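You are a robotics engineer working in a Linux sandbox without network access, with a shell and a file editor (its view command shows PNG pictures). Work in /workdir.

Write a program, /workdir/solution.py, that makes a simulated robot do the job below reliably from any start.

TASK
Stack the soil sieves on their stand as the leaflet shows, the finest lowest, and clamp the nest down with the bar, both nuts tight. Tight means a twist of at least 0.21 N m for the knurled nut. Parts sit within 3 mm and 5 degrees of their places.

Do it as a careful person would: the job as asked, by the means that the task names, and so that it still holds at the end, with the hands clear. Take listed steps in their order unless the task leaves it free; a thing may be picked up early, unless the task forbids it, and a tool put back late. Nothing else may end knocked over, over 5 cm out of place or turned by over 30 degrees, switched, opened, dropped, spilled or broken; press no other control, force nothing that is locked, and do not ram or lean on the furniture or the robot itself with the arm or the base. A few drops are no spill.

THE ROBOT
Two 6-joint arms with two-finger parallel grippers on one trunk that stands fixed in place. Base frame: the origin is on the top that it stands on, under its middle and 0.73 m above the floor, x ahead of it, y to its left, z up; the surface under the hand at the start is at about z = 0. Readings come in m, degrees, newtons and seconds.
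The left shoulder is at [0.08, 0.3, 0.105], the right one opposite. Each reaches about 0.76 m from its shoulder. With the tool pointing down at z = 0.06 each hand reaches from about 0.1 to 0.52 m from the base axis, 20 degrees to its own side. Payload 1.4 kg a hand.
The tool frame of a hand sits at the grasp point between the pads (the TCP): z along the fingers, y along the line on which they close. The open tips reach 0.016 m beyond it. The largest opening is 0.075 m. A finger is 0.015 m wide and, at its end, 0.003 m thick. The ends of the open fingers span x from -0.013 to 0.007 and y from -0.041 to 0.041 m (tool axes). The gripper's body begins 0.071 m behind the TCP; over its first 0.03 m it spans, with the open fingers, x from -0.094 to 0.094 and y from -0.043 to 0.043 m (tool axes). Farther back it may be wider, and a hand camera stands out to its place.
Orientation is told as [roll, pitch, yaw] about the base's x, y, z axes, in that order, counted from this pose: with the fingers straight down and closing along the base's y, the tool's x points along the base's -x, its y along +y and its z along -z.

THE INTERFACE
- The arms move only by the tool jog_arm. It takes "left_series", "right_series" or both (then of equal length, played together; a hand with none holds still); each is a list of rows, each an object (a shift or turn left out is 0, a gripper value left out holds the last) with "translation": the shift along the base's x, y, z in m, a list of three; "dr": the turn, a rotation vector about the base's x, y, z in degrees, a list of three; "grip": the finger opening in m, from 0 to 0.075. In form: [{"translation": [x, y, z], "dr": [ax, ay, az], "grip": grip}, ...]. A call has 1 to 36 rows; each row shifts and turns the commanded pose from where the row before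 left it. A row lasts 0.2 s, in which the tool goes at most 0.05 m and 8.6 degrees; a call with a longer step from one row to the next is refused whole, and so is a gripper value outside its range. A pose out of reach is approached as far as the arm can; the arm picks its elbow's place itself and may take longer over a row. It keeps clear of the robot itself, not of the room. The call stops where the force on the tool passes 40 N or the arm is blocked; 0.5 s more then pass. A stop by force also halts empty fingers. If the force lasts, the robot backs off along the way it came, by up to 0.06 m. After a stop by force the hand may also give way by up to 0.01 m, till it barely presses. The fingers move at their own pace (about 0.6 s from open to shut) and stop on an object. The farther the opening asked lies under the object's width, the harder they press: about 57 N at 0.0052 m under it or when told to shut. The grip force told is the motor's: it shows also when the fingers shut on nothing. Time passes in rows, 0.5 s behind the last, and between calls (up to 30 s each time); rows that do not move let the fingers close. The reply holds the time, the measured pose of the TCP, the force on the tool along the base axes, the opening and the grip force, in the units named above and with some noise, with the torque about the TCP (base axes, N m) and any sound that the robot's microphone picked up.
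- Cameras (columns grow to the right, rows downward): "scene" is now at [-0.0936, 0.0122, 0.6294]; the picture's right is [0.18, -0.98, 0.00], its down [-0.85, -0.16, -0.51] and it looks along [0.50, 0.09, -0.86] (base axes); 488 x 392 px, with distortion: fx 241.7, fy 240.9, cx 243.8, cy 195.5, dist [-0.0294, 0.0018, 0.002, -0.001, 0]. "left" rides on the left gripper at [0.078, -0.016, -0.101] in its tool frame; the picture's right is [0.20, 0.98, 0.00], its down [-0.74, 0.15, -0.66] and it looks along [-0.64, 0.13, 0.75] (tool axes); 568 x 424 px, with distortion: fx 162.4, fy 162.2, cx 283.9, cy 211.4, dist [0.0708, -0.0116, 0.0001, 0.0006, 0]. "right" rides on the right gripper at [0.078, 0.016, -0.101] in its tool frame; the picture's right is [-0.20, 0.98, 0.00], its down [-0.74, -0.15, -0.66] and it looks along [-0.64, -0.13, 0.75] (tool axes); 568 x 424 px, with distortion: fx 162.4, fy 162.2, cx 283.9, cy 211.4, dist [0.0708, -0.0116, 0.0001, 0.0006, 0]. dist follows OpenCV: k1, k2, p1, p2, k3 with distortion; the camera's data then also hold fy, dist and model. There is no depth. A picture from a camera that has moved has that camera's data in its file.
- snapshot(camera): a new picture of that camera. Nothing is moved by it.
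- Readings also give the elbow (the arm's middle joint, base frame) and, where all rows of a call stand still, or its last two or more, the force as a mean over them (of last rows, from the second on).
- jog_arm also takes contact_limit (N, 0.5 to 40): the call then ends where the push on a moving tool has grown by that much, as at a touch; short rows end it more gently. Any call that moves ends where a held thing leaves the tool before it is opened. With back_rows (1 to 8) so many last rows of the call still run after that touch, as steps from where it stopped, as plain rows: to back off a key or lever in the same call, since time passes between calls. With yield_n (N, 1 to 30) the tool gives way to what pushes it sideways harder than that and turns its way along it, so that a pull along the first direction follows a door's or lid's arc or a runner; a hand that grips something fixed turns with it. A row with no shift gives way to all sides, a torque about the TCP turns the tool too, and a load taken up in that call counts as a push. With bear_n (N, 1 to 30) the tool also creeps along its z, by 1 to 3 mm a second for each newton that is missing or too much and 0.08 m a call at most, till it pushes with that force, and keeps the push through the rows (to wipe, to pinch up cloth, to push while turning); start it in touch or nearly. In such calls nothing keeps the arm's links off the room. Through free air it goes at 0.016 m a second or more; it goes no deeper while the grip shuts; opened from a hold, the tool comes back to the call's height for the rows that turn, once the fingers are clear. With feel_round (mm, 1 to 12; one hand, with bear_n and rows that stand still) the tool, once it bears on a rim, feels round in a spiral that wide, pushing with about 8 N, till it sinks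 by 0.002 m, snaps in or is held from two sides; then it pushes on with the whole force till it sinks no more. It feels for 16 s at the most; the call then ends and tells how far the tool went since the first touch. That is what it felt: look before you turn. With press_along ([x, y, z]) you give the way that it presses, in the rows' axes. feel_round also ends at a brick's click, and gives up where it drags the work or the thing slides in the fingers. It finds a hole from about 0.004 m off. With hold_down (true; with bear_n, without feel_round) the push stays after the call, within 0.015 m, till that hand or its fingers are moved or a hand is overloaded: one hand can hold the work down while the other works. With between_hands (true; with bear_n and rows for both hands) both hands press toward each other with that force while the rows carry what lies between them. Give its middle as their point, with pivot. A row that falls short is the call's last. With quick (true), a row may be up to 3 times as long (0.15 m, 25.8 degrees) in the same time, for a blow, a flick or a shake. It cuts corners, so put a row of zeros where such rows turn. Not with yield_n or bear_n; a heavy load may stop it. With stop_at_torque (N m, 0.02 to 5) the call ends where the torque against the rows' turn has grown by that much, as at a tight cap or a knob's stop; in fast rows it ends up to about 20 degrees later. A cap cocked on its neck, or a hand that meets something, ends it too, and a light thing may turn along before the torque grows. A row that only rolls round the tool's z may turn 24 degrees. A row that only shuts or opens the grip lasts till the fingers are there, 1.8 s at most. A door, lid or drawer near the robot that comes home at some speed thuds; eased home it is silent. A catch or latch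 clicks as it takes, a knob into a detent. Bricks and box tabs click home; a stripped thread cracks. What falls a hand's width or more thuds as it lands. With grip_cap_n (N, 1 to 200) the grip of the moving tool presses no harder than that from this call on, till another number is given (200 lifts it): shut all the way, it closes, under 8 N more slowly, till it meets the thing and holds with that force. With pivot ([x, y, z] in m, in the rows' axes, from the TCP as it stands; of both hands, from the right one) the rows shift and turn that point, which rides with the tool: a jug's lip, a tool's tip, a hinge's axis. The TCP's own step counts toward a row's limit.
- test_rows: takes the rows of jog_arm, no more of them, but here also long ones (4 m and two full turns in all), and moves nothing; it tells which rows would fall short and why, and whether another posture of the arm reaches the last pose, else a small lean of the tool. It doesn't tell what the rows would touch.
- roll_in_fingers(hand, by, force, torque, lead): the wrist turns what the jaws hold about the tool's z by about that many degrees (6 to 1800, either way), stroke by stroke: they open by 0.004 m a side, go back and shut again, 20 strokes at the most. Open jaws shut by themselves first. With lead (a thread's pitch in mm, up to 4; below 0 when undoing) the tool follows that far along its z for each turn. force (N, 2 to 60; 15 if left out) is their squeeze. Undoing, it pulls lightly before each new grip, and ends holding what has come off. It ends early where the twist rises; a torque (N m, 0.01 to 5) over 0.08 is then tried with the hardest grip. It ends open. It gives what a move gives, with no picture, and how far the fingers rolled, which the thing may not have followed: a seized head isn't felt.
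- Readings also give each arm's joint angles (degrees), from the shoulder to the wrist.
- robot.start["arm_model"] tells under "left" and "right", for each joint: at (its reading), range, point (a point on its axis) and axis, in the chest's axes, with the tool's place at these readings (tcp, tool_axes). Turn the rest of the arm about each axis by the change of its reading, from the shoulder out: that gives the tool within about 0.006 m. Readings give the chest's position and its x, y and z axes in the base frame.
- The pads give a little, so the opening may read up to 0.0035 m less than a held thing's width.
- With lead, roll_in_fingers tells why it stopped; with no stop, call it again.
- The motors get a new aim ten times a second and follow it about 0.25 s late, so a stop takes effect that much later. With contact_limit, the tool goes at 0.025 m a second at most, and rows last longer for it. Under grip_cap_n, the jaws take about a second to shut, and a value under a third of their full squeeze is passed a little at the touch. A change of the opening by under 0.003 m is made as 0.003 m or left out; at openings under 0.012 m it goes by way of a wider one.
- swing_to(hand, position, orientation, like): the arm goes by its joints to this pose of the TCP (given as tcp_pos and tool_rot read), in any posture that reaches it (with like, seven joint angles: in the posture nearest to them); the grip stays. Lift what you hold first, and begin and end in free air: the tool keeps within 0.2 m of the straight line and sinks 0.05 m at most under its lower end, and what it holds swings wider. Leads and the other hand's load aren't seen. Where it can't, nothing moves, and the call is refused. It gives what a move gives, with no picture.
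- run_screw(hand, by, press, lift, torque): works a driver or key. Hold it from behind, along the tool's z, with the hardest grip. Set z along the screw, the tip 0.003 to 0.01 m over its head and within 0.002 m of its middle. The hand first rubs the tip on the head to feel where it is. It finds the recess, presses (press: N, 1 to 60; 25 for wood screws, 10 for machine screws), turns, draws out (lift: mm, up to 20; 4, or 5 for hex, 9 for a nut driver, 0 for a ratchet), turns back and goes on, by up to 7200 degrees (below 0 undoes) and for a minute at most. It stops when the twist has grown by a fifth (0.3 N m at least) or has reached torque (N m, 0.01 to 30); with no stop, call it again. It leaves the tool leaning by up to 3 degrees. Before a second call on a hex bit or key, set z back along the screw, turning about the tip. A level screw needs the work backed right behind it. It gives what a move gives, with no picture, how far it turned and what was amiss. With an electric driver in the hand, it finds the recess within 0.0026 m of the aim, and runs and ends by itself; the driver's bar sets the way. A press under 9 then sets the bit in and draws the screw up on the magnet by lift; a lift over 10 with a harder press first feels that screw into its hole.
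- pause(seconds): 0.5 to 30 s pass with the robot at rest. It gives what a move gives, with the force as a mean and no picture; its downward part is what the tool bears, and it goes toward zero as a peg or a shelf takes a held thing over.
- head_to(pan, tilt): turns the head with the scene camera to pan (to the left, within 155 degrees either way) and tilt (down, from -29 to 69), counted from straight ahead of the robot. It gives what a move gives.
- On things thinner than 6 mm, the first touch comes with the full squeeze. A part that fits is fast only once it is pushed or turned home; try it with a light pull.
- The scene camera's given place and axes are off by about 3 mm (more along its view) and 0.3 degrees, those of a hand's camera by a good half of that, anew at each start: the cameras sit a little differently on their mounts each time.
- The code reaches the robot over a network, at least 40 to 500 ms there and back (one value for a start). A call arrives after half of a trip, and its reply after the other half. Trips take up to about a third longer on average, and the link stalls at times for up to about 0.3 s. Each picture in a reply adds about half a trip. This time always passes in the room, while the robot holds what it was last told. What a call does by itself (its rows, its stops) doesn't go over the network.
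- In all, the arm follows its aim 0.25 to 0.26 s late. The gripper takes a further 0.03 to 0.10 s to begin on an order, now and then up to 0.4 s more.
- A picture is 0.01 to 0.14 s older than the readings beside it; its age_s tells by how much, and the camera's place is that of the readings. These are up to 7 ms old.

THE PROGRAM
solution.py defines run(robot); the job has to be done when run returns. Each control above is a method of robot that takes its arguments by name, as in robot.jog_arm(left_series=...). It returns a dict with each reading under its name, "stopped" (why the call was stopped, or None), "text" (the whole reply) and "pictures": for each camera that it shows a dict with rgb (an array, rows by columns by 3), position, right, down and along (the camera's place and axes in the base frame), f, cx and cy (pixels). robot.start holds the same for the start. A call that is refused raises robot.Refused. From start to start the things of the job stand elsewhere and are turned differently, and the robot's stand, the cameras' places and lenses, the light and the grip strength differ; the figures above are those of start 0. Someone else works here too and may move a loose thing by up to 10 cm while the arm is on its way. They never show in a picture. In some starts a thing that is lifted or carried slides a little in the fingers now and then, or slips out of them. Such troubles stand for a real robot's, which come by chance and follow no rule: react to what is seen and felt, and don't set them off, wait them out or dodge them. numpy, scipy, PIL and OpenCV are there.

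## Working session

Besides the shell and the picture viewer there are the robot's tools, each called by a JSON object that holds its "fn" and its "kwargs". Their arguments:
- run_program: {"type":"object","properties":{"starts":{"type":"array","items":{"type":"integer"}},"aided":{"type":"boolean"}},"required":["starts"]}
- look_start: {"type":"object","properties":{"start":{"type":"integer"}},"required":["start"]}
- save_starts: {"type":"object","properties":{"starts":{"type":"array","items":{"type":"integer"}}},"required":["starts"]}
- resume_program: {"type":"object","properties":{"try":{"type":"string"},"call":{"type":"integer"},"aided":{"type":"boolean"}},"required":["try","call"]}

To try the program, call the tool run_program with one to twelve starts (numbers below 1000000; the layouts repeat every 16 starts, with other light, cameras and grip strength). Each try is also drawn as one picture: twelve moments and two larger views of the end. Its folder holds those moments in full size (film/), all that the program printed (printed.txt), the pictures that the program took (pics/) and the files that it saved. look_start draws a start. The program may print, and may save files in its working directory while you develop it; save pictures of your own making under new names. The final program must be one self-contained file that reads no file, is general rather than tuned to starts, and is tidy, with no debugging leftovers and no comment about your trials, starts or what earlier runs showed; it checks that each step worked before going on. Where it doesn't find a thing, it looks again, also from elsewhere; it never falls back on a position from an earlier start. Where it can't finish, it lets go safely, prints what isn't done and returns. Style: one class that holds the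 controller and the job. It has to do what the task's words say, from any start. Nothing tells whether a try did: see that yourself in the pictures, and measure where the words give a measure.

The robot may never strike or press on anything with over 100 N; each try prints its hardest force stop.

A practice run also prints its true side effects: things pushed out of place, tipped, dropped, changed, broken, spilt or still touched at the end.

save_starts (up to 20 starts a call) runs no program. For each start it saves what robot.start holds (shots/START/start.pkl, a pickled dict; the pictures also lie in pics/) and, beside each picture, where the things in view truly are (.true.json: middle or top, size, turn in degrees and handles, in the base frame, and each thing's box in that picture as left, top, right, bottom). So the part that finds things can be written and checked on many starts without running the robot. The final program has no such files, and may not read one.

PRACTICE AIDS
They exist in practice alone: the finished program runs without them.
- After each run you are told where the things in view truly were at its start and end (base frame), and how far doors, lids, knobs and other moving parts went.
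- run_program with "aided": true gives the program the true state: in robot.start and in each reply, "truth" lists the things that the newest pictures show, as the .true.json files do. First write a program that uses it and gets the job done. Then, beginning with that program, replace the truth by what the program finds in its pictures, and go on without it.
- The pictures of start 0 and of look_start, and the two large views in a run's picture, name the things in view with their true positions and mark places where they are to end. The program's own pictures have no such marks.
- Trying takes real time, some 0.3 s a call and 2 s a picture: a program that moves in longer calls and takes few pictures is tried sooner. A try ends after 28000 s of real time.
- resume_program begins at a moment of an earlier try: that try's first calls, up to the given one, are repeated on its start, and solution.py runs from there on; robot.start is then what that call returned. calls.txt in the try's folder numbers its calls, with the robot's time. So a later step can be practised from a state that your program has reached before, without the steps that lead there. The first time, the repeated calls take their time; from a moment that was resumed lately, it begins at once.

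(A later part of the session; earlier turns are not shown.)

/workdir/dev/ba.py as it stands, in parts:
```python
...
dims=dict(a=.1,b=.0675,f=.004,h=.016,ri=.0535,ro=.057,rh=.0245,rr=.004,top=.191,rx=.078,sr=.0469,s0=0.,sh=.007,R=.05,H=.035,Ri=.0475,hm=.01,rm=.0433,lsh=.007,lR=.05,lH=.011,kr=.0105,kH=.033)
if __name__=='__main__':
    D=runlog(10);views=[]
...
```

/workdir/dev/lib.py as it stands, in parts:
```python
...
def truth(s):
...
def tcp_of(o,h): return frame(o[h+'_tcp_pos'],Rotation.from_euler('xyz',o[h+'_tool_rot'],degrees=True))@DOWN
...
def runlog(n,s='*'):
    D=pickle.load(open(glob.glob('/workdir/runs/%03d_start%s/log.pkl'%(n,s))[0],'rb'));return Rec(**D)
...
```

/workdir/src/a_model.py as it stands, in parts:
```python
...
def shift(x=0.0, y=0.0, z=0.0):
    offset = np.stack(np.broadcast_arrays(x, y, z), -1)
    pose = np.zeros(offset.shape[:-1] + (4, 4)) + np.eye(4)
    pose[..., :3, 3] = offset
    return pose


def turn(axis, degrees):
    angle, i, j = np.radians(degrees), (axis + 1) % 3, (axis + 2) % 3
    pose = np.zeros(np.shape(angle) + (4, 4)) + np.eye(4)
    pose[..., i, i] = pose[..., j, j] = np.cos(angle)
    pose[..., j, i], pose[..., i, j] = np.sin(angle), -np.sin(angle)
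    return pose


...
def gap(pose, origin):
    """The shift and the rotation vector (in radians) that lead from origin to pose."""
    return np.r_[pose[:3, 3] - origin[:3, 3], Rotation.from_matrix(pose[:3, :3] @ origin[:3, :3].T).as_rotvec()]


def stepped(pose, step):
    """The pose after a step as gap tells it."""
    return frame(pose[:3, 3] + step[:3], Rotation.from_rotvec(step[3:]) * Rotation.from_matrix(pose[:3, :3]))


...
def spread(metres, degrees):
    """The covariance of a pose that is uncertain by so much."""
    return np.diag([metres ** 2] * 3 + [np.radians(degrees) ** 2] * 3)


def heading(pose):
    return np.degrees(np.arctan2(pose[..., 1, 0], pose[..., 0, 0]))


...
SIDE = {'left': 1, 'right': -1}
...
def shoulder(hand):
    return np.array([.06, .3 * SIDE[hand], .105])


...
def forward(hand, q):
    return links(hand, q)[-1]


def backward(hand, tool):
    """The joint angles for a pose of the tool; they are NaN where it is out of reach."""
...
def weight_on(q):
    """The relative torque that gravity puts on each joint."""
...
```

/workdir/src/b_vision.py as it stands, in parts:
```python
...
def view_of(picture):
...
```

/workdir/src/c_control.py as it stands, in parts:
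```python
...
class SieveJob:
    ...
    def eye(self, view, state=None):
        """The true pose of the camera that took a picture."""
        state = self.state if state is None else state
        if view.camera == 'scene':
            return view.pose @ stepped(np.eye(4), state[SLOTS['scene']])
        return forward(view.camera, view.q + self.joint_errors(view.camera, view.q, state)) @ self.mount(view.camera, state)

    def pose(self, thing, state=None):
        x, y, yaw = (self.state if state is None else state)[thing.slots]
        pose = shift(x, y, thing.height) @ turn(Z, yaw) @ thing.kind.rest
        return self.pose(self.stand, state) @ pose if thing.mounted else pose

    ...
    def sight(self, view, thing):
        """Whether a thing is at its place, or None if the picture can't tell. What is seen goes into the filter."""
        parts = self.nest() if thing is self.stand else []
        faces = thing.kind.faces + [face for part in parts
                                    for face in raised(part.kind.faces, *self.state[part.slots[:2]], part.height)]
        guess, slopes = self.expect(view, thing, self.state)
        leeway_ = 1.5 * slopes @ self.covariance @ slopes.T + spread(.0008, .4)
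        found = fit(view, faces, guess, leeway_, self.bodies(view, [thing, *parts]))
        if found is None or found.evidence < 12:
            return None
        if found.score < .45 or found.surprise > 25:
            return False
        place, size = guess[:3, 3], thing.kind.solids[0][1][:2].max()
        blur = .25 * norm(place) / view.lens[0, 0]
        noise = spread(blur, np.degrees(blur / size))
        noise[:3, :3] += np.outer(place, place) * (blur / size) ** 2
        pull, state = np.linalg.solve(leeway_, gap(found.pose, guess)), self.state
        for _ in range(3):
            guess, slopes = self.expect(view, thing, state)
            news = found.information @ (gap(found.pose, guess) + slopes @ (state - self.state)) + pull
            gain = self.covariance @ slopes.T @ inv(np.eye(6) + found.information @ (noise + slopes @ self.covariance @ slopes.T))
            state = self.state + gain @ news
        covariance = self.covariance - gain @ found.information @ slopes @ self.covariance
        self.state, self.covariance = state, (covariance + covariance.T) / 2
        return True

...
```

```bash
cd /workdir; cat dev/cal.py dev/cal2.py; cat runs/011_start6/calls.txt | head -20; python3 - <<'EOF'
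import pickle
exec(open('/workdir/dev/lib.py').read())
D=runlog(11)
print(D.log[5][2]['text'])
print(D.log[5][2].keys())
print(D.log[6][2]['truth'][:2])
EOF
```

```text
from vis import *
from scipy.optimize import least_squares
def make(d):
    sh=[('box',(0,0),(-d['a'],-d['b'],d['f']),(d['a'],d['b'],d['h']),'plate')]
    sh+=lathe([(d['ri'],d['h']),(d['ri'],d['rh']),(d['ro'],d['rh']),(d['ro'],d['h'])],'black')
    for s in (-1,1): sh+=lathe([(d['rr'],d['h']+.008),(d['rr'],d['tb']),(d['rt'],d['tb']),(d['rt'],d['top']),(0,d['top'])],'steel',(s*d['rx'],0))
    return sh
dims=dict(a=.0997,b=.0673,f=.001,h=.0125,ri=.0528,ro=.0572,rh=.0204,rr=.004,rt=.0039,tb=.175,top=.190,rx=.078)
D={};VS=[];TS=[]
for s in (2,9,13):
    L=pickle.load(open(f'../runs/006_start{s}/log.pkl','rb'));st=[t for t in L[0][2]['truth'] if t['name']=='sieve stand'][0]
    W=frame([*st['centre'][:2],0],Rz(st['yaw']));D[s]=dict(W=W,left=[],right=[])
    for i,(n,k,o) in enumerate(L):
        if n=='snapshot' and k['camera']!='scene':
            v=picof(L,i);T0=inv(v.pose)@W;f=fit(v,make(dims),T0,armcov(T0));h=v.name
            if f.score>.55 and f.n>100:
                tl=frame(v.last[h+'_tcp_pos'],rot_of(v.last[h+'_tool_rot']))
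                D[s][h].append(Rec(i=i,q=qread(v.last,h),tool=tl,cam=v.pose,T=f.pose,info=f.info,score=f.score,prev=qread(L[i-2][2].get('last',L[i-2][2]),h),F=v.last[h+'_force']))
                if f.n>300 and i%6<2: VS.append(v);TS.append(f.pose)
            else: print('bad',s,i,round(f.score,2),round(f.n))
pickle.dump(D,open('cal.pkl','wb'))
print(len(VS))
dims['rx']=.078
joint(VS[::2],TS[::2],make,dims,[d for d in dims if d!='rx'])
from vis import *
from scipy.optimize import least_squares
D=pickle.load(open('cal.pkl','rb'))
def grav(q):
    a1=np.radians(q[1]);a2=np.radians(q[1]+q[2]-90-14);a3=np.radians(q[1]+q[2]+q[3]-180);b=np.radians(q[4])
    w=-np.sin(a3)*(.3+.7*np.cos(b));return np.array([np.sin(a1)+np.cos(a2)*.7+w*.3,np.cos(a2)+w*.4,w,-np.sin(b)*np.cos(a3)])
for s in D:
  for h in SG:
    R=D[s][h];W=D[s]['W']
    for model in ('off','off+mount','+grav','+back'):
        def pred(x,r):
            q=ik(h,r.tool[:3,3],r.tool[:3,:3]);dq=x[:6].copy()
            if model in('+grav','+back'): dq[1:5]+=x[15:19]*grav(q)
            if model=='+back': dq+=x[19:25]*np.sign(q-r.prev)
            C=frame(*fk(h,q+dq))@inv(r.tool)@r.cam
            if model!='off': C=C@frame(x[6:9]/1e3,Rot.from_rotvec(x[9:12],degrees=True).as_matrix())
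            return inv(C)@W@frame([x[12]/1e3,x[13]/1e3,0],Rz(x[14]))
        def res(x):
            return np.concatenate([np.linalg.cholesky(inv(inv(r.info)+np.diag([.0003**2]*3+[.001**2]*3))).T@twist(r.T,pred(x,r)) for r in R]+[x/np.array([4]*6+[1.5]*3+[.2]*3+[.5,.5,.4]+[2]*4+[.5]*6)])
        o=least_squares(res,np.zeros(25),loss='soft_l1');x=o.x
        tw=[];
        for r in R:
            E=r.T@inv(pred(x,r));p=app(inv(r.cam),r.tool[:3,3]);tw.append(np.r_[(app(E,p)-p)*1e3,Rot.from_matrix(E[:3,:3]).as_rotvec(degrees=True)])
        print(s,h,len(R),model,'rms',(np.median(np.abs(tw),0)*1.48).round(2),x[:6].round(1),x[6:12].round(1) if model!='off' else '',x[15:19].round(1) if model[0]=='+' else '',x[19:].round(2) if model=='+back' else '')
1 3.2 s jog_arm
2 6.5 s jog_arm
3 7.6 s head_to
4 7.7 s snapshot
5 27.9 s jog_arm
6 28.0 s snapshot
7 31.1 s jog_arm
8 31.2 s snapshot
9 33.7 s jog_arm
10 33.8 s snapshot
11 37.1 s jog_arm
12 37.2 s snapshot
13 40.0 s jog_arm
14 40.2 s snapshot
15 44.3 s jog_arm
16 47.9 s jog_arm
17 48.0 s snapshot
18 50.9 s jog_arm
19 51.0 s snapshot
20 54.3 s jog_arm
time_s: 27.9
left_tcp_pos: [0.2352, 0.1309, 0.1881]
left_tool_rot: [-7.6, -17.9, -19.6]
left_force: [-1.0, -0.4, 0.2]
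left_torque: [0.01, -0.02, 0.01]
left_gripper_width: 0.075
left_finger_force: 0.0
left_joint angles: [39.8, -13.4, 0.0, 101.9, 72.1, 88.9, 19.3]
left_elbow: [0.0291, 0.326, 0.3619]
right_tcp_pos: [0.2868, -0.3006, 0.4507]
right_tool_rot: [-0.1, -79.8, 0.1]
right_force: [-0.4, -0.1, 0.8]
right_torque: [0.0, 0.04, -0.01]
right_gripper_width: 0.075
right_finger_force: 0.1
right_joint angles: [-0.5, -35.2, 0.0, 80.1, 55.3, 89.5, -0.1]
right_elbow: [-0.072, -0.2989, 0.3211]
left joints allow a turn about the tool's z of: [150.0, -100.0]
chest position: [0.0, 0.0001, 0.1051]
chest axes: [[1.0, 0.0, 0.0], [0.0, 1.0, 0.0], [0.0, 0.0, 1.0]]
head pan, tilt: [0.0, 55.9]
dict_keys(['stopped', 'text', 'time_s', 'left_tcp_pos', 'left_tool_rot', 'left_force', 'left_torque', 'left_gripper_width', 'left_finger_force', 'left_joint angles', 'left_elbow', 'right_tcp_pos', 'right_tool_rot', 'right_force', 'right_torque', 'right_gripper_width', 'right_finger_force', 'right_joint angles', 'right_elbow', "left joints allow a turn about the tool's z of", 'chest position', 'chest axes', 'head pan, tilt', 'truth', 'pictures'])
[{'name': 'sieve stand', 'centre': [0.39, -0.018, 0.096], 'size': [0.2, 0.135, 0.191], 'yaw': 90.0, 'tilt': 0, 'foot_top_z': [0.0, 0.191]}, {'name': 'sieve pan', 'centre': [0.437, -0.53, 0.015], 'size': [0.1, 0.1, 0.03], 'yaw': -44.0, 'tilt': 0, 'foot_top_z': [0.0, 0.03]}]
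```

```bash
cd /workdir; cat > dev/cal3.py <<'EOF'
exec(open('/workdir/dev/lib.py').read())
from scipy.optimize import least_squares
run=int(sys.argv[1]);s=int(sys.argv[2]);D=runlog(run,s);TR=truth(s)
st=D.log[0][2];mounts={h:inv(tcp_of(st,h))@view_of(st['pictures'][h]).pose for h in SIDE}
W={}
for n,w in TR:
    if n not in('nut','leaflet','packet'): W[n]=w
names=list(W)
for h in SIDE:
    obs=[]
    for F in D.fits:
        if 'name' not in F or not F['f'] or F['f']['score']<.5: continue
        tag,n=F['name'].split(' ',1);o=D.log[F['n']-D.n0][2]
        if tag!='sight' or n not in W or h not in o['pictures']: continue
        if len(sys.argv)>3 and F['n']>int(sys.argv[3]): continue
        obs.append((F['n'],n,F['f']))
    views=sorted({o[0] for o in obs});Q={n:backward(h,view_of(D.log[n-D.n0][2]['pictures'][h]).pose@inv(mounts[h])) for n in views}
    def un(x): return x[:6],x[6:12],x[12:18],x[18:18+3*len(names)].reshape(-1,3),x[18+3*len(names):].reshape(-1,6)
    def res(x,show=False):
        off,sag,m,th,play=un(x);r=[]
        for n,name,f in obs:
            q=Q[n];eye=forward(h,q+off+sag*weight_on(q)+play[views.index(n)])@stepped(mounts[h],m*1e-3)
            t=th[names.index(name)];P=inv(eye)@shift(t[0]/1e3,t[1]/1e3)@W[name]@turn(Z,t[2])
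            if name in('stand','bar') and P[:3,0]@f['pose'][:3,0]<0: P=P@turn(Z,180)
            if name not in('stand','bar'):
                a=inv(P)@f['pose'];P=P@turn(Z,heading(a))
            d=gap(f['pose'],P);place=P[:3,3];size=.05 if name!='stand' else .1;blur=.25*norm(place)/162
            N=spread(blur,np.degrees(blur/size));N[:3,:3]+=np.outer(place,place)*(blur/size)**2
            I=inv(inv(f['information']+1e-3*np.eye(6))+N);e=np.linalg.cholesky((I+I.T)/2).T@d;r.append(e)
            if show: print('   ',n,name,'chi %.1f'%(e@e),(d*([1e3]*3+[57.3]*3)).round(1),'range %.2f'%norm(place))
        return np.concatenate(r+[off/4,sag/1.,m/np.array([1.7]*3+[3.5]*3),th.ravel()/.4,play.ravel()/.4])
    x=least_squares(res,np.zeros(18+3*len(names)+6*len(views))).x;off,sag,m,th,play=un(x);res(x,True)
    print(h,off.round(2),sag.round(2),m.round(1))
    for n,p in zip(views,play):
        o=D.log[n-D.n0][2]['last'];print(n,Q[n].round(0),p.round(2),o[h+'_force'],o[h+'_torque'])
EOF
OMP_NUM_THREADS=1 python3 dev/cal3.py 11 6
```

```text
    6 stand chi 1.0 [-0.3 -0.3  1.8  0.2 -0.1 -0.1] range 0.41
    6 lid chi 1.2 [ 0.5 -1.1  0.9 -0.3 -0.   0.1] range 0.29
    6 blue chi 0.6 [ 1.5 -0.5  0.8 -0.1  0.   0.1] range 0.33
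    6 yellow chi 0.5 [ 0.5 -0.1  2.2 -0.  -0.   0. ] range 0.37
    8 stand chi 1.5 [-0.7 -0.8  2.  -0.  -0.  -0.1] range 0.34
    8 yellow chi 0.8 [ 0.1  0.6 -0.7  0.2 -0.  -0.2] range 0.22
    10 stand chi 0.3 [-0.1  0.2 -0.2 -0.1 -0.1 -0.1] range 0.31
    10 yellow chi 0.3 [-0.2  0.2 -0.3  0.3  0.  -0. ] range 0.24
    12 stand chi 1.0 [ 0.3 -0.1 -0.  -0.   0.1  0.2] range 0.29
    12 yellow chi 0.8 [ 1.3 -0.9  1.6  0.3 -0.1 -0. ] range 0.38
    12 red chi 0.3 [-0.1  0.   0.1  0.2 -0.  -0. ] range 0.21
    14 stand chi 0.6 [-0.1 -0.1  0.2 -0.2 -0.1  0. ] range 0.28
    14 yellow chi 0.4 [ 0.8 -0.3  0.8  0.2  0.1 -0.2] range 0.30
    14 red chi 0.1 [-0.1 -0.   0.2  0.   0.  -0.1] range 0.30
left [-0.05 -1.08  0.83 -0.6  -0.87 -0.71] [-0.    0.55 -0.15  0.39  0.32 -0.  ] [-0.1 -0.8  0.  -2.2  0.1  0.5]
6 [-40. -13. 102.  72.  -1.  19.] [ 0.02  0.02 -0.02 -0.14 -0.01  0.03] [-1.0, -0.4, 0.2] [0.01, -0.02, 0.01]
8 [-17.   1. 101.  53. -25. -50.] [ 0.11 -0.29 -0.11 -0.09 -0.06  0.19] [-2.6, 1.9, -1.5] [0.03, 0.06, 0.04]
10 [-48. -26. 135.  22. -12. -19.] [-0.06  0.07 -0.06 -0.08  0.11 -0.15] [1.7, -1.5, 1.7] [0.0, 0.03, -0.03]
12 [-75.  40.  57.  71.  46.  46.] [-0.05  0.22  0.23  0.02 -0.09  0.22] [-0.7, 6.1, -1.8] [-0.03, 0.02, 0.01]
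14 [-56. -15. 131.  15.  23.  44.] [-0.02 -0.04 -0.03  0.27  0.03 -0.29] [0.8, -2.0, 0.6] [0.02, 0.01, 0.05]
    17 stand chi 1.4 [-0.8 -0.1  3.4  0.4  0.5  0.2] range 0.41
    17 red chi 3.4 [ 1.4  0.5 -1.4  0.1 -0.4 -0.5] range 0.26
    19 stand chi 0.5 [-0.4  0.   0.5 -0.   0.  -0.2] range 0.34
    19 lid chi 1.3 [ 0.8 -0.7  1.1 -0.1  0.1  0.2] range 0.28
    19 blue chi 1.6 [ 3.2 -0.   2.4 -0.1  0.   0. ] range 0.36
    19 yellow chi 0.5 [ 0.7  0.4  2.4  0.2 -0.1 -0.1] range 0.35
    19 red chi 0.2 [-0.4  0.   0.4 -0.1 -0.2 -0.2] range 0.35
    21 stand chi 1.0 [ 0.2  0.1 -0.1  0.3  0.   0.1] range 0.32
    23 stand chi 2.7 [ 0.2  0.1 -0.5 -0.4 -0.  -0.1] range 0.28
    23 yellow chi 1.0 [ 1.7 -1.5  1.7  0.  -0.1 -0.2] range 0.33
    23 red chi 2.7 [-0.7  0.3 -0.3 -0.1 -0.  -0.2] range 0.27
    25 stand chi 3.3 [ 0.9  0.6 -1.   0.  -0.2 -0.2] range 0.27
    25 lid chi 1.4 [ 1.5 -0.9  2.4  0.3 -0.  -0.2] range 0.33
    25 yellow chi 5.1 [-0.3 -1.5  2.3  1.1 -0.2 -0.2] range 0.36
    28 pan chi 1.4 [-0.1 -0.   0.  -0.4  0.  -0.1] range 0.18
    30 pan chi 2.3 [-0.   0.  -0.1 -0.5  0.  -0.1] range 0.17
    32 pan chi 3.6 [ 0.   0.  -0.2 -0.6  0.  -0.1] range 0.16
right [-1.37  0.54 -1.11  3.73  3.35 -0.83] [-0.    0.52 -0.04  0.07 -0.14  0.  ] [-3.9 -1.5  5.4 -6.5  4.9  0.6]
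17 [ 54. -28. 128.  59.   6.   5.] [-0.84 -0.37  0.29  0.53 -0.78  0.02] [-0.3, 0.3, 1.6] [-0.02, 0.0, -0.08]
19 [ 68.  27.  74.  71. -11. -53.] [-0.61  0.15  0.12  0.04 -0.54  0.05] [-1.5, -0.9, -0.6] [0.03, 0.05, 0.05]
21 [60. 18. 72. 78. -5. 13.] [-0.47 -0.06  0.23  0.17 -0.44 -0.05] [1.8, 4.8, 2.3] [-0.06, -0.03, -0.04]
23 [ 67. -11. 124.  44. -42. -89.] [-0.66  0.69  0.2  -0.59 -0.04  0.37] [0.2, 3.0, 2.5] [-0.04, 0.06, 0.01]
25 [ 67. -17. 140.   3. -22. -15.] [-0.31 -0.24  0.95  0.21  0.03 -0.09] [0.1, 3.7, 1.4] [-0.07, 0.02, -0.05]
28 [-24.  16. 102.  27.  -2.   3.] [ 1.   -0.09 -0.53 -0.19  0.64 -0.15] [0.4, 0.5, 0.4] [-0.01, 0.01, -0.03]
30 [-25.  16. 106.  24.  -2.   4.] [ 1.01 -0.04 -0.61 -0.14  0.62 -0.1 ] [0.3, 0.6, 2.1] [0.02, 0.03, -0.02]
32 [-25.  17. 110.  17.  -2.   4.] [ 0.87 -0.02 -0.66  0.    0.55 -0.06] [0.1, -0.3, 1.7] [0.05, 0.06, -0.03]
```

```bash
cd /workdir; cat > dev/cal3.py <<'EOF'
exec(open('/workdir/dev/lib.py').read())
from scipy.optimize import least_squares
def data(run,s,upto=1e9):
    D=runlog(run,s);TR=truth(s)
    st=D.log[0][2];mounts={h:inv(tcp_of(st,h))@view_of(st['pictures'][h]).pose for h in SIDE}
    W={n:w for n,w in TR if n not in('nut','leaflet','packet')}
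    for h in SIDE:
        obs=[]
        for F in D.fits:
            if 'name' not in F or not F['f'] or F['f']['score']<.5: continue
            tag,n=F['name'].split(' ',1);o=D.log[F['n']-D.n0][2]
            if tag!='sight' or n not in W or h not in o['pictures'] or F['n']>upto: continue
            if n!='stand' and norm((F['eye']@F['f']['pose'])[:3,3]-W[n][:3,3])>.03: continue
            obs.append((F['n'],n,F['f']))
        views=sorted({o[0] for o in obs});Q={n:backward(h,view_of(D.log[n-D.n0][2]['pictures'][h]).pose@inv(mounts[h])) for n in views}
        yield Rec(h=h,obs=obs,views=views,Q=Q,W=W,mount=mounts[h],D=D)
def solve(R,sd,show=False):
    h=R.h;names=list(R.W);keys=list(sd);N=6*len(keys)
    S=np.concatenate([np.broadcast_to(sd[k],6) for k in keys]+[np.full(3*len(names),.4),np.tile(np.broadcast_to(sd['play'],6),len(R.views))])
    def un(x):
        x=x*S;return Rec(**dict(zip(keys,x[:N].reshape(-1,6)))),x[N:N+3*len(names)].reshape(-1,3),x[N+3*len(names):].reshape(-1,6)
    def res(x,show=False):
        P_,th,play=un(x);r=[];E={};g=lambda k:getattr(P_,k,np.zeros(6))
        for n in R.views:
            q=R.Q[n];qq=q+g('off')+g('sag')*weight_on(q)+play[R.views.index(n)]+g('gain')*(q-[0,10,100,40,0,0])/57.3
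            sh=shift(*shoulder(h));T=sh@stepped(np.eye(4),g('base')*1e-3)@inv(sh)@forward(h,qq)@stepped(np.eye(4),g('tool')*1e-3)
            E[n]=T@stepped(R.mount,g('mount')*1e-3)
        for n,name,f in R.obs:
            t=th[names.index(name)];P=inv(E[n])@shift(t[0]/1e3,t[1]/1e3)@R.W[name]@turn(Z,t[2])
            if name in('stand','bar') and P[:3,0]@f['pose'][:3,0]<0: P=P@turn(Z,180)
            if name not in('stand','bar'): P=P@turn(Z,heading(inv(P)@f['pose']))
            d=gap(f['pose'],P);place=f['pose'][:3,3];size=.05 if name!='stand' else .1;blur=.25*norm(place)/162
            if 'L' not in f:
                Nn=spread(blur,np.degrees(blur/size));Nn[:3,:3]+=np.outer(place,place)*(blur/size)**2
                I=inv(inv(f['information']+1e-3*np.eye(6))+Nn);f['L']=np.linalg.cholesky((I+I.T)/2).T
            e=f['L']@d;r.append(e)
            if show: print('   ',n,name,'chi %.1f'%(e@e),(d*([1e3]*3+[57.3]*3)).round(1),'range %.2f'%norm(place))
        return np.concatenate(r+[x])
    o=least_squares(res,np.zeros(len(S)));P_,th,play=un(o.x)
    ev=2*o.cost+np.linalg.slogdet(o.jac.T@o.jac)[1]
    if show>1: res(o.x,True)
    if show:
        print(h,'chi %.1f -2logev %.1f'%(2*o.cost,ev),{k:v.round(1).tolist() for k,v in vars(P_).items() if k!='play'})
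    if show>1:
        for n,p in zip(R.views,play):
            o=R.D.log[n-R.D.n0][2]['last'];print(n,R.Q[n].round(0),p.round(2),o[h+'_force'],o[h+'_torque'])
    return ev
BASE=dict(play=.15,off=[1.3,1,2,2,3.5,4.5],sag=.6,mount=[1.7]*3+[3.5]*3)
if __name__=='__main__':
  for R in data(int(sys.argv[1]),int(sys.argv[2])):
    for name,extra in dict(plain={},play=dict(play=.4),gain=dict(gain=1.),base=dict(base=[4,4,4,10,10,10]),tool=dict(tool=[5,5,5,50,50,50])).items():
        print(name,end=' ');solve(R,{**BASE,**extra},1)
EOF
OMP_NUM_THREADS=1 python3 dev/cal3.py 11 6
```

```text
plain left chi 28.7 -2logev 122.6 {'off': [0.1, -0.9, 0.7, -0.7, -1.2, -0.9], 'sag': [-0.0, 0.6, -0.1, 0.4, 0.4, 0.0], 'mount': [-0.0, -0.9, -0.6, -4.7, -1.1, 0.5]}
play left chi 17.2 -2logev 134.0 {'off': [-0.0, -0.8, 0.6, -0.5, -0.9, -0.7], 'sag': [0.0, 0.3, -0.0, 0.2, 0.2, 0.0], 'mount': [0.0, -0.9, -0.2, -2.1, 0.0, 0.5]}
gain left chi 21.9 -2logev 128.2 {'off': [0.1, -0.5, 0.5, -0.3, -1.1, -0.8], 'sag': [0.0, -0.0, 0.0, 0.2, 0.1, 0.0], 'mount': [0.4, -0.7, 0.1, -4.3, -0.2, 0.4], 'gain': [0.1, 0.5, -0.5, -0.7, -0.2, -0.1]}
base left chi 18.4 -2logev 119.3 {'off': [0.3, -0.2, 0.4, -0.8, -1.5, -0.8], 'sag': [0.0, 0.3, 0.0, 0.2, 0.4, -0.0], 'mount': [-1.2, -0.2, -0.2, -3.1, -0.9, 0.2], 'base': [-2.7, 1.2, 0.3, 5.0, -7.9, 1.0]}
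tool left chi 24.6 -2logev 134.1 {'off': [0.1, -0.8, 0.7, -0.7, -1.3, -0.6], 'sag': [-0.0, 0.6, -0.1, 0.5, 0.4, 0.0], 'mount': [-0.0, -0.0, -0.1, -0.0, -0.1, 0.0], 'tool': [-0.2, -0.2, -0.7, -8.8, -2.8, 5.5]}
plain right chi 380.0 -2logev 495.4 {'off': [-0.9, 0.9, -1.0, 4.0, 2.5, -1.8], 'sag': [-0.0, -0.0, -0.1, 0.0, 0.5, -0.0], 'mount': [-5.7, -0.8, 7.1, -7.1, 3.9, 0.1]}
play right chi 135.4 -2logev 289.9 {'off': [-1.3, 0.6, -0.9, 3.6, 3.3, -0.8], 'sag': [0.0, 0.4, -0.1, 0.1, -0.1, 0.0], 'mount': [-4.1, -1.5, 5.3, -6.4, 5.2, 0.5]}
gain right chi 177.4 -2logev 308.0 {'off': [-0.6, 1.4, -1.1, 3.4, 2.9, -0.9], 'sag': [0.0, -0.1, -0.4, 0.6, -0.0, -0.0], 'mount': [-2.3, -2.1, 4.4, -10.6, 5.7, 1.0], 'gain': [-1.5, 0.5, 0.9, 0.9, -0.9, -0.5]}
base right chi 42.3 -2logev 170.3 {'off': [-0.7, 0.3, 0.2, 2.9, 3.9, -1.9], 'sag': [0.0, 0.4, 0.0, 0.6, 0.2, -0.0], 'mount': [-1.8, 1.5, 1.0, -2.4, 1.5, -0.9], 'base': [13.0, -5.8, -0.7, -8.5, -11.7, -2.4]}
tool right chi 338.9 -2logev 470.2 {'off': [-0.7, 0.5, -1.1, 4.3, 2.1, -1.4], 'sag': [-0.0, 0.1, 0.1, 0.2, 1.0, -0.0], 'mount': [-0.7, 0.0, 1.0, -0.1, 0.1, -0.0], 'tool': [-5.8, 0.1, 8.6, -12.2, 4.8, 9.1]}
```

```bash
cd /workdir; cat > dev/t.py <<'EOF'
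import sys;sys.argv=['',11,6]
exec(open('/workdir/dev/cal3.py').read().split("if __name__")[0])
for R in data(11,6):
    for name,extra in dict(t=dict(base=[12,12,12,.1,.1,.1]),tr=dict(base=[12,12,12,10,10,10]),tr2=dict(base=[12,12,12,10,10,10],play=.05),tr3=dict(base=[12,12,12,10,10,10],sag=.01),tr4=dict(base=[12,12,12,10,10,10],tool=[5,5,5,20,20,20])).items():
        print(name,end=' ');solve(R,{**BASE,**extra},1)
    solve(R,{**BASE,'base':[12,12,12,10,10,10]},2)
EOF
OMP_NUM_THREADS=1 python3 dev/t.py
```

```text
t left chi 21.9 -2logev 125.8 {'off': [0.4, -0.1, -0.2, -0.6, -1.2, -1.2], 'sag': [-0.0, 0.4, 0.0, 0.3, 0.2, -0.0], 'mount': [-1.2, -0.1, 0.2, -3.0, -1.1, 0.2], 'base': [-5.2, 0.7, -0.7, 0.0, -0.0, 0.0]}
tr left chi 17.8 -2logev 124.2 {'off': [0.3, -0.1, 0.3, -0.8, -1.5, -0.9], 'sag': [-0.0, 0.2, 0.0, 0.2, 0.3, 0.0], 'mount': [-1.3, -0.1, 0.0, -2.9, -0.9, 0.2], 'base': [-3.4, 1.4, 0.5, 5.0, -7.3, 1.1]}
tr2 left chi 20.5 -2logev 115.9 {'off': [0.3, -0.1, 0.4, -0.9, -1.6, -0.8], 'sag': [0.0, 0.3, 0.1, 0.3, 0.6, 0.0], 'mount': [-1.3, -0.0, -0.5, -3.7, -1.8, 0.1], 'base': [-2.4, 1.2, 0.5, 4.7, -10.7, 1.0]}
tr3 left chi 19.3 -2logev 122.5 {'off': [0.4, 0.1, 0.3, -0.9, -1.6, -0.9], 'sag': [-0.0, 0.0, 0.0, 0.0, 0.0, 0.0], 'mount': [-1.3, -0.2, -0.3, -2.7, -0.7, 0.2], 'base': [-4.1, 1.9, 1.0, 8.4, -4.9, 1.3]}
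tr4 left chi 15.6 -2logev 132.3 {'off': [0.3, -0.1, 0.1, -0.6, -1.6, -0.8], 'sag': [-0.0, 0.2, 0.0, 0.2, 0.4, 0.0], 'mount': [-0.2, -0.0, -0.0, -0.2, -0.2, 0.0], 'base': [-2.9, 2.1, -1.2, 5.0, -7.2, 0.9], 'tool': [-1.9, -0.0, -0.4, -5.9, -1.6, 0.9]}
    6 stand chi 1.0 [-0.3 -0.3  1.9  0.2 -0.  -0.1] range 0.41
    6 lid chi 1.3 [ 0.3 -0.9  0.6 -0.3  0.   0.2] range 0.29
    6 blue chi 0.7 [ 1.2 -0.2  0.4 -0.1  0.1  0.2] range 0.33
    6 yellow chi 0.5 [ 0.4 -0.1  1.9 -0.   0.   0.1] range 0.37
    8 stand chi 2.0 [-0.8 -0.9  2.  -0.1 -0.1 -0.1] range 0.35
    8 yellow chi 0.8 [ 0.2  0.4 -0.4  0.1 -0.  -0.2] range 0.22
    10 stand chi 0.3 [-0.3  0.3 -0.6  0.  -0.  -0. ] range 0.31
    10 yellow chi 0.7 [-0.8  0.7 -0.7  0.4  0.  -0. ] range 0.24
    12 stand chi 1.1 [ 0.3 -0.2  0.1 -0.1  0.2  0.2] range 0.29
    12 yellow chi 0.6 [ 1.3 -1.   1.5  0.3 -0.1 -0. ] range 0.38
    12 red chi 0.3 [-0.2 -0.   0.2  0.1 -0.  -0. ] range 0.21
    14 stand chi 1.2 [-0.1 -0.1  0.3 -0.3 -0.1  0. ] range 0.28
    14 yellow chi 0.4 [ 0.7 -0.3  0.7  0.1  0.1 -0.2] range 0.30
    14 red chi 0.1 [-0.1 -0.2  0.4 -0.1 -0.  -0.1] range 0.30
left chi 17.8 -2logev 124.2 {'off': [0.3, -0.1, 0.3, -0.8, -1.5, -0.9], 'sag': [-0.0, 0.2, 0.0, 0.2, 0.3, 0.0], 'mount': [-1.3, -0.1, 0.0, -2.9, -0.9, 0.2], 'base': [-3.4, 1.4, 0.5, 5.0, -7.3, 1.1]}
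6 [-40. -13. 102.  72.  -1.  19.] [ 0.02 -0.   -0.02 -0.05  0.03 -0.02] [-1.0, -0.4, 0.2] [0.01, -0.02, 0.01]
8 [-17.   1. 101.  53. -25. -50.] [ 0.01 -0.07 -0.04 -0.01 -0.03  0.08] [-2.6, 1.9, -1.5] [0.03, 0.06, 0.04]
10 [-48. -26. 135.  22. -12. -19.] [ 0.06  0.02  0.02 -0.02  0.04 -0.  ] [1.7, -1.5, 1.7] [0.0, 0.03, -0.03]
12 [-75.  40.  57.  71.  46.  46.] [-0.07  0.05  0.04  0.01 -0.03 -0.  ] [-0.7, 6.1, -1.8] [-0.03, 0.02, 0.01]
14 [-56. -15. 131.  15.  23.  44.] [-0.01  0.    0.01  0.07 -0.01 -0.05] [0.8, -2.0, 0.6] [0.02, 0.01, 0.05]
t right chi 69.5 -2logev 197.9 {'off': [-0.7, 0.5, 0.9, 3.0, 3.3, -1.7], 'sag': [-0.0, -0.2, -0.5, 0.5, 0.1, -0.0], 'mount': [-2.2, 1.9, 1.0, -2.8, 1.0, -1.0], 'base': [12.6, -5.4, -1.0, -0.0, -0.0, -0.0]}
tr right chi 30.6 -2logev 164.6 {'off': [-0.7, 0.2, 0.3, 2.9, 3.9, -1.9], 'sag': [-0.0, 0.4, 0.0, 0.6, 0.2, -0.0], 'mount': [-1.7, 1.6, 0.8, -2.3, 1.3, -0.9], 'base': [13.5, -6.0, -0.8, -8.9, -11.7, -2.4]}
tr2 right chi 39.9 -2logev 152.5 {'off': [-0.8, 0.3, 0.3, 3.1, 3.9, -1.8], 'sag': [0.0, 0.4, -0.1, 0.6, 0.5, -0.0], 'mount': [-2.0, 1.8, 0.3, -3.3, -0.7, -1.0], 'base': [13.6, -5.7, -1.7, -8.8, -12.1, -2.6]}
tr3 right chi 34.9 -2logev 165.8 {'off': [-0.7, 0.8, 0.6, 2.7, 3.9, -1.9], 'sag': [-0.0, 0.0, 0.0, 0.0, 0.0, 0.0], 'mount': [-1.7, 1.9, 0.4, -2.6, 2.2, -1.0], 'base': [13.3, -6.3, 0.8, -7.7, -11.3, -2.4]}
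tr4 right chi 27.1 -2logev 172.3 {'off': [-0.7, 0.2, 0.3, 2.9, 3.8, -1.8], 'sag': [-0.0, 0.4, 0.0, 0.5, 0.3, -0.0], 'mount': [-0.2, 0.3, 0.1, -0.2, 0.0, -0.1], 'base': [13.2, -6.1, -1.1, -8.2, -12.2, -2.4], 'tool': [-1.9, 2.3, 0.9, -3.6, 2.8, 0.4]}
    17 stand chi 2.0 [-0.3 -0.5  5.3  0.4  1.1  0.5] range 0.41
    17 red chi 0.3 [-0.5 -0.   0.6 -0.  -0.1 -0.1] range 0.26
    19 stand chi 0.2 [-0.1  0.1  0.4  0.  -0.1 -0. ] range 0.34
    19 lid chi 1.1 [ 0.6 -0.6  0.8 -0.1  0.1  0.2] range 0.28
    19 blue chi 1.2 [ 2.8 -0.1  1.9 -0.1  0.   0. ] range 0.36
    19 yellow chi 0.5 [ 0.6  0.3  2.2  0.2 -0.1 -0.1] range 0.35
    19 red chi 0.4 [-0.5  0.1  0.1 -0.1 -0.2 -0.2] range 0.35
    21 stand chi 0.7 [-0.  -0.   0.1  0.1  0.1  0.2] range 0.32
    23 stand chi 0.8 [ 0.2 -0.2  0.  -0.2 -0.   0. ] range 0.28
    23 yellow chi 0.7 [ 1.3 -1.1  1.4  0.2 -0.1 -0.1] range 0.33
    23 red chi 0.8 [-1.1  0.   1.3  0.  -0.  -0.1] range 0.27
    25 stand chi 1.7 [-0.1  0.1  0.2 -0.3  0.3  0.1] range 0.27
    25 lid chi 0.2 [ 0.4 -0.   0.3 -0.1  0.   0. ] range 0.33
    25 yellow chi 2.1 [-0.2 -0.9  1.6  0.8 -0.1  0. ] range 0.36
    28 pan chi 0.2 [-0.2 -0.2  0.3 -0.  -0.  -0.1] range 0.18
    30 pan chi 0.3 [-0.1 -0.   0.1 -0.2  0.  -0. ] range 0.17
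    32 pan chi 1.0 [ 0.   0.  -0.  -0.3  0.  -0. ] range 0.16
right chi 30.6 -2logev 164.6 {'off': [-0.7, 0.2, 0.3, 2.9, 3.9, -1.9], 'sag': [-0.0, 0.4, 0.0, 0.6, 0.2, -0.0], 'mount': [-1.7, 1.6, 0.8, -2.3, 1.3, -0.9], 'base': [13.5, -6.0, -0.8, -8.9, -11.7, -2.4]}
17 [ 54. -28. 128.  59.   6.   5.] [-0.04 -0.07 -0.03 -0.01  0.01 -0.05] [-0.3, 0.3, 1.6] [-0.02, 0.0, -0.08]
19 [ 68.  27.  74.  71. -11. -53.] [-0.11  0.02 -0.03 -0.08 -0.07 -0.  ] [-1.5, -0.9, -0.6] [0.03, 0.05, 0.05]
21 [60. 18. 72. 78. -5. 13.] [ 0.04  0.01  0.01  0.01 -0.02  0.02] [1.8, 4.8, 2.3] [-0.06, -0.03, -0.04]
23 [ 67. -11. 124.  44. -42. -89.] [0.03 0.04 0.05 0.02 0.03 0.05] [0.2, 3.0, 2.5] [-0.04, 0.06, 0.01]
25 [ 67. -17. 140.   3. -22. -15.] [ 0.07  0.02 -0.02 -0.    0.04  0.  ] [0.1, 3.7, 1.4] [-0.07, 0.02, -0.05]
28 [-24.  16. 102.  27.  -2.   3.] [ 0.04 -0.02  0.01  0.02  0.03 -0.02] [0.4, 0.5, 0.4] [-0.01, 0.01, -0.03]
30 [-25.  16. 106.  24.  -2.   4.] [ 0.04 -0.   -0.01  0.01  0.03 -0.01] [0.3, 0.6, 2.1] [0.02, 0.03, -0.02]
32 [-25.  17. 110.  17.  -2.   4.] [-0.08  0.01  0.01  0.05 -0.03  0.01] [0.1, -0.3, 1.7] [0.05, 0.06, -0.03]
```

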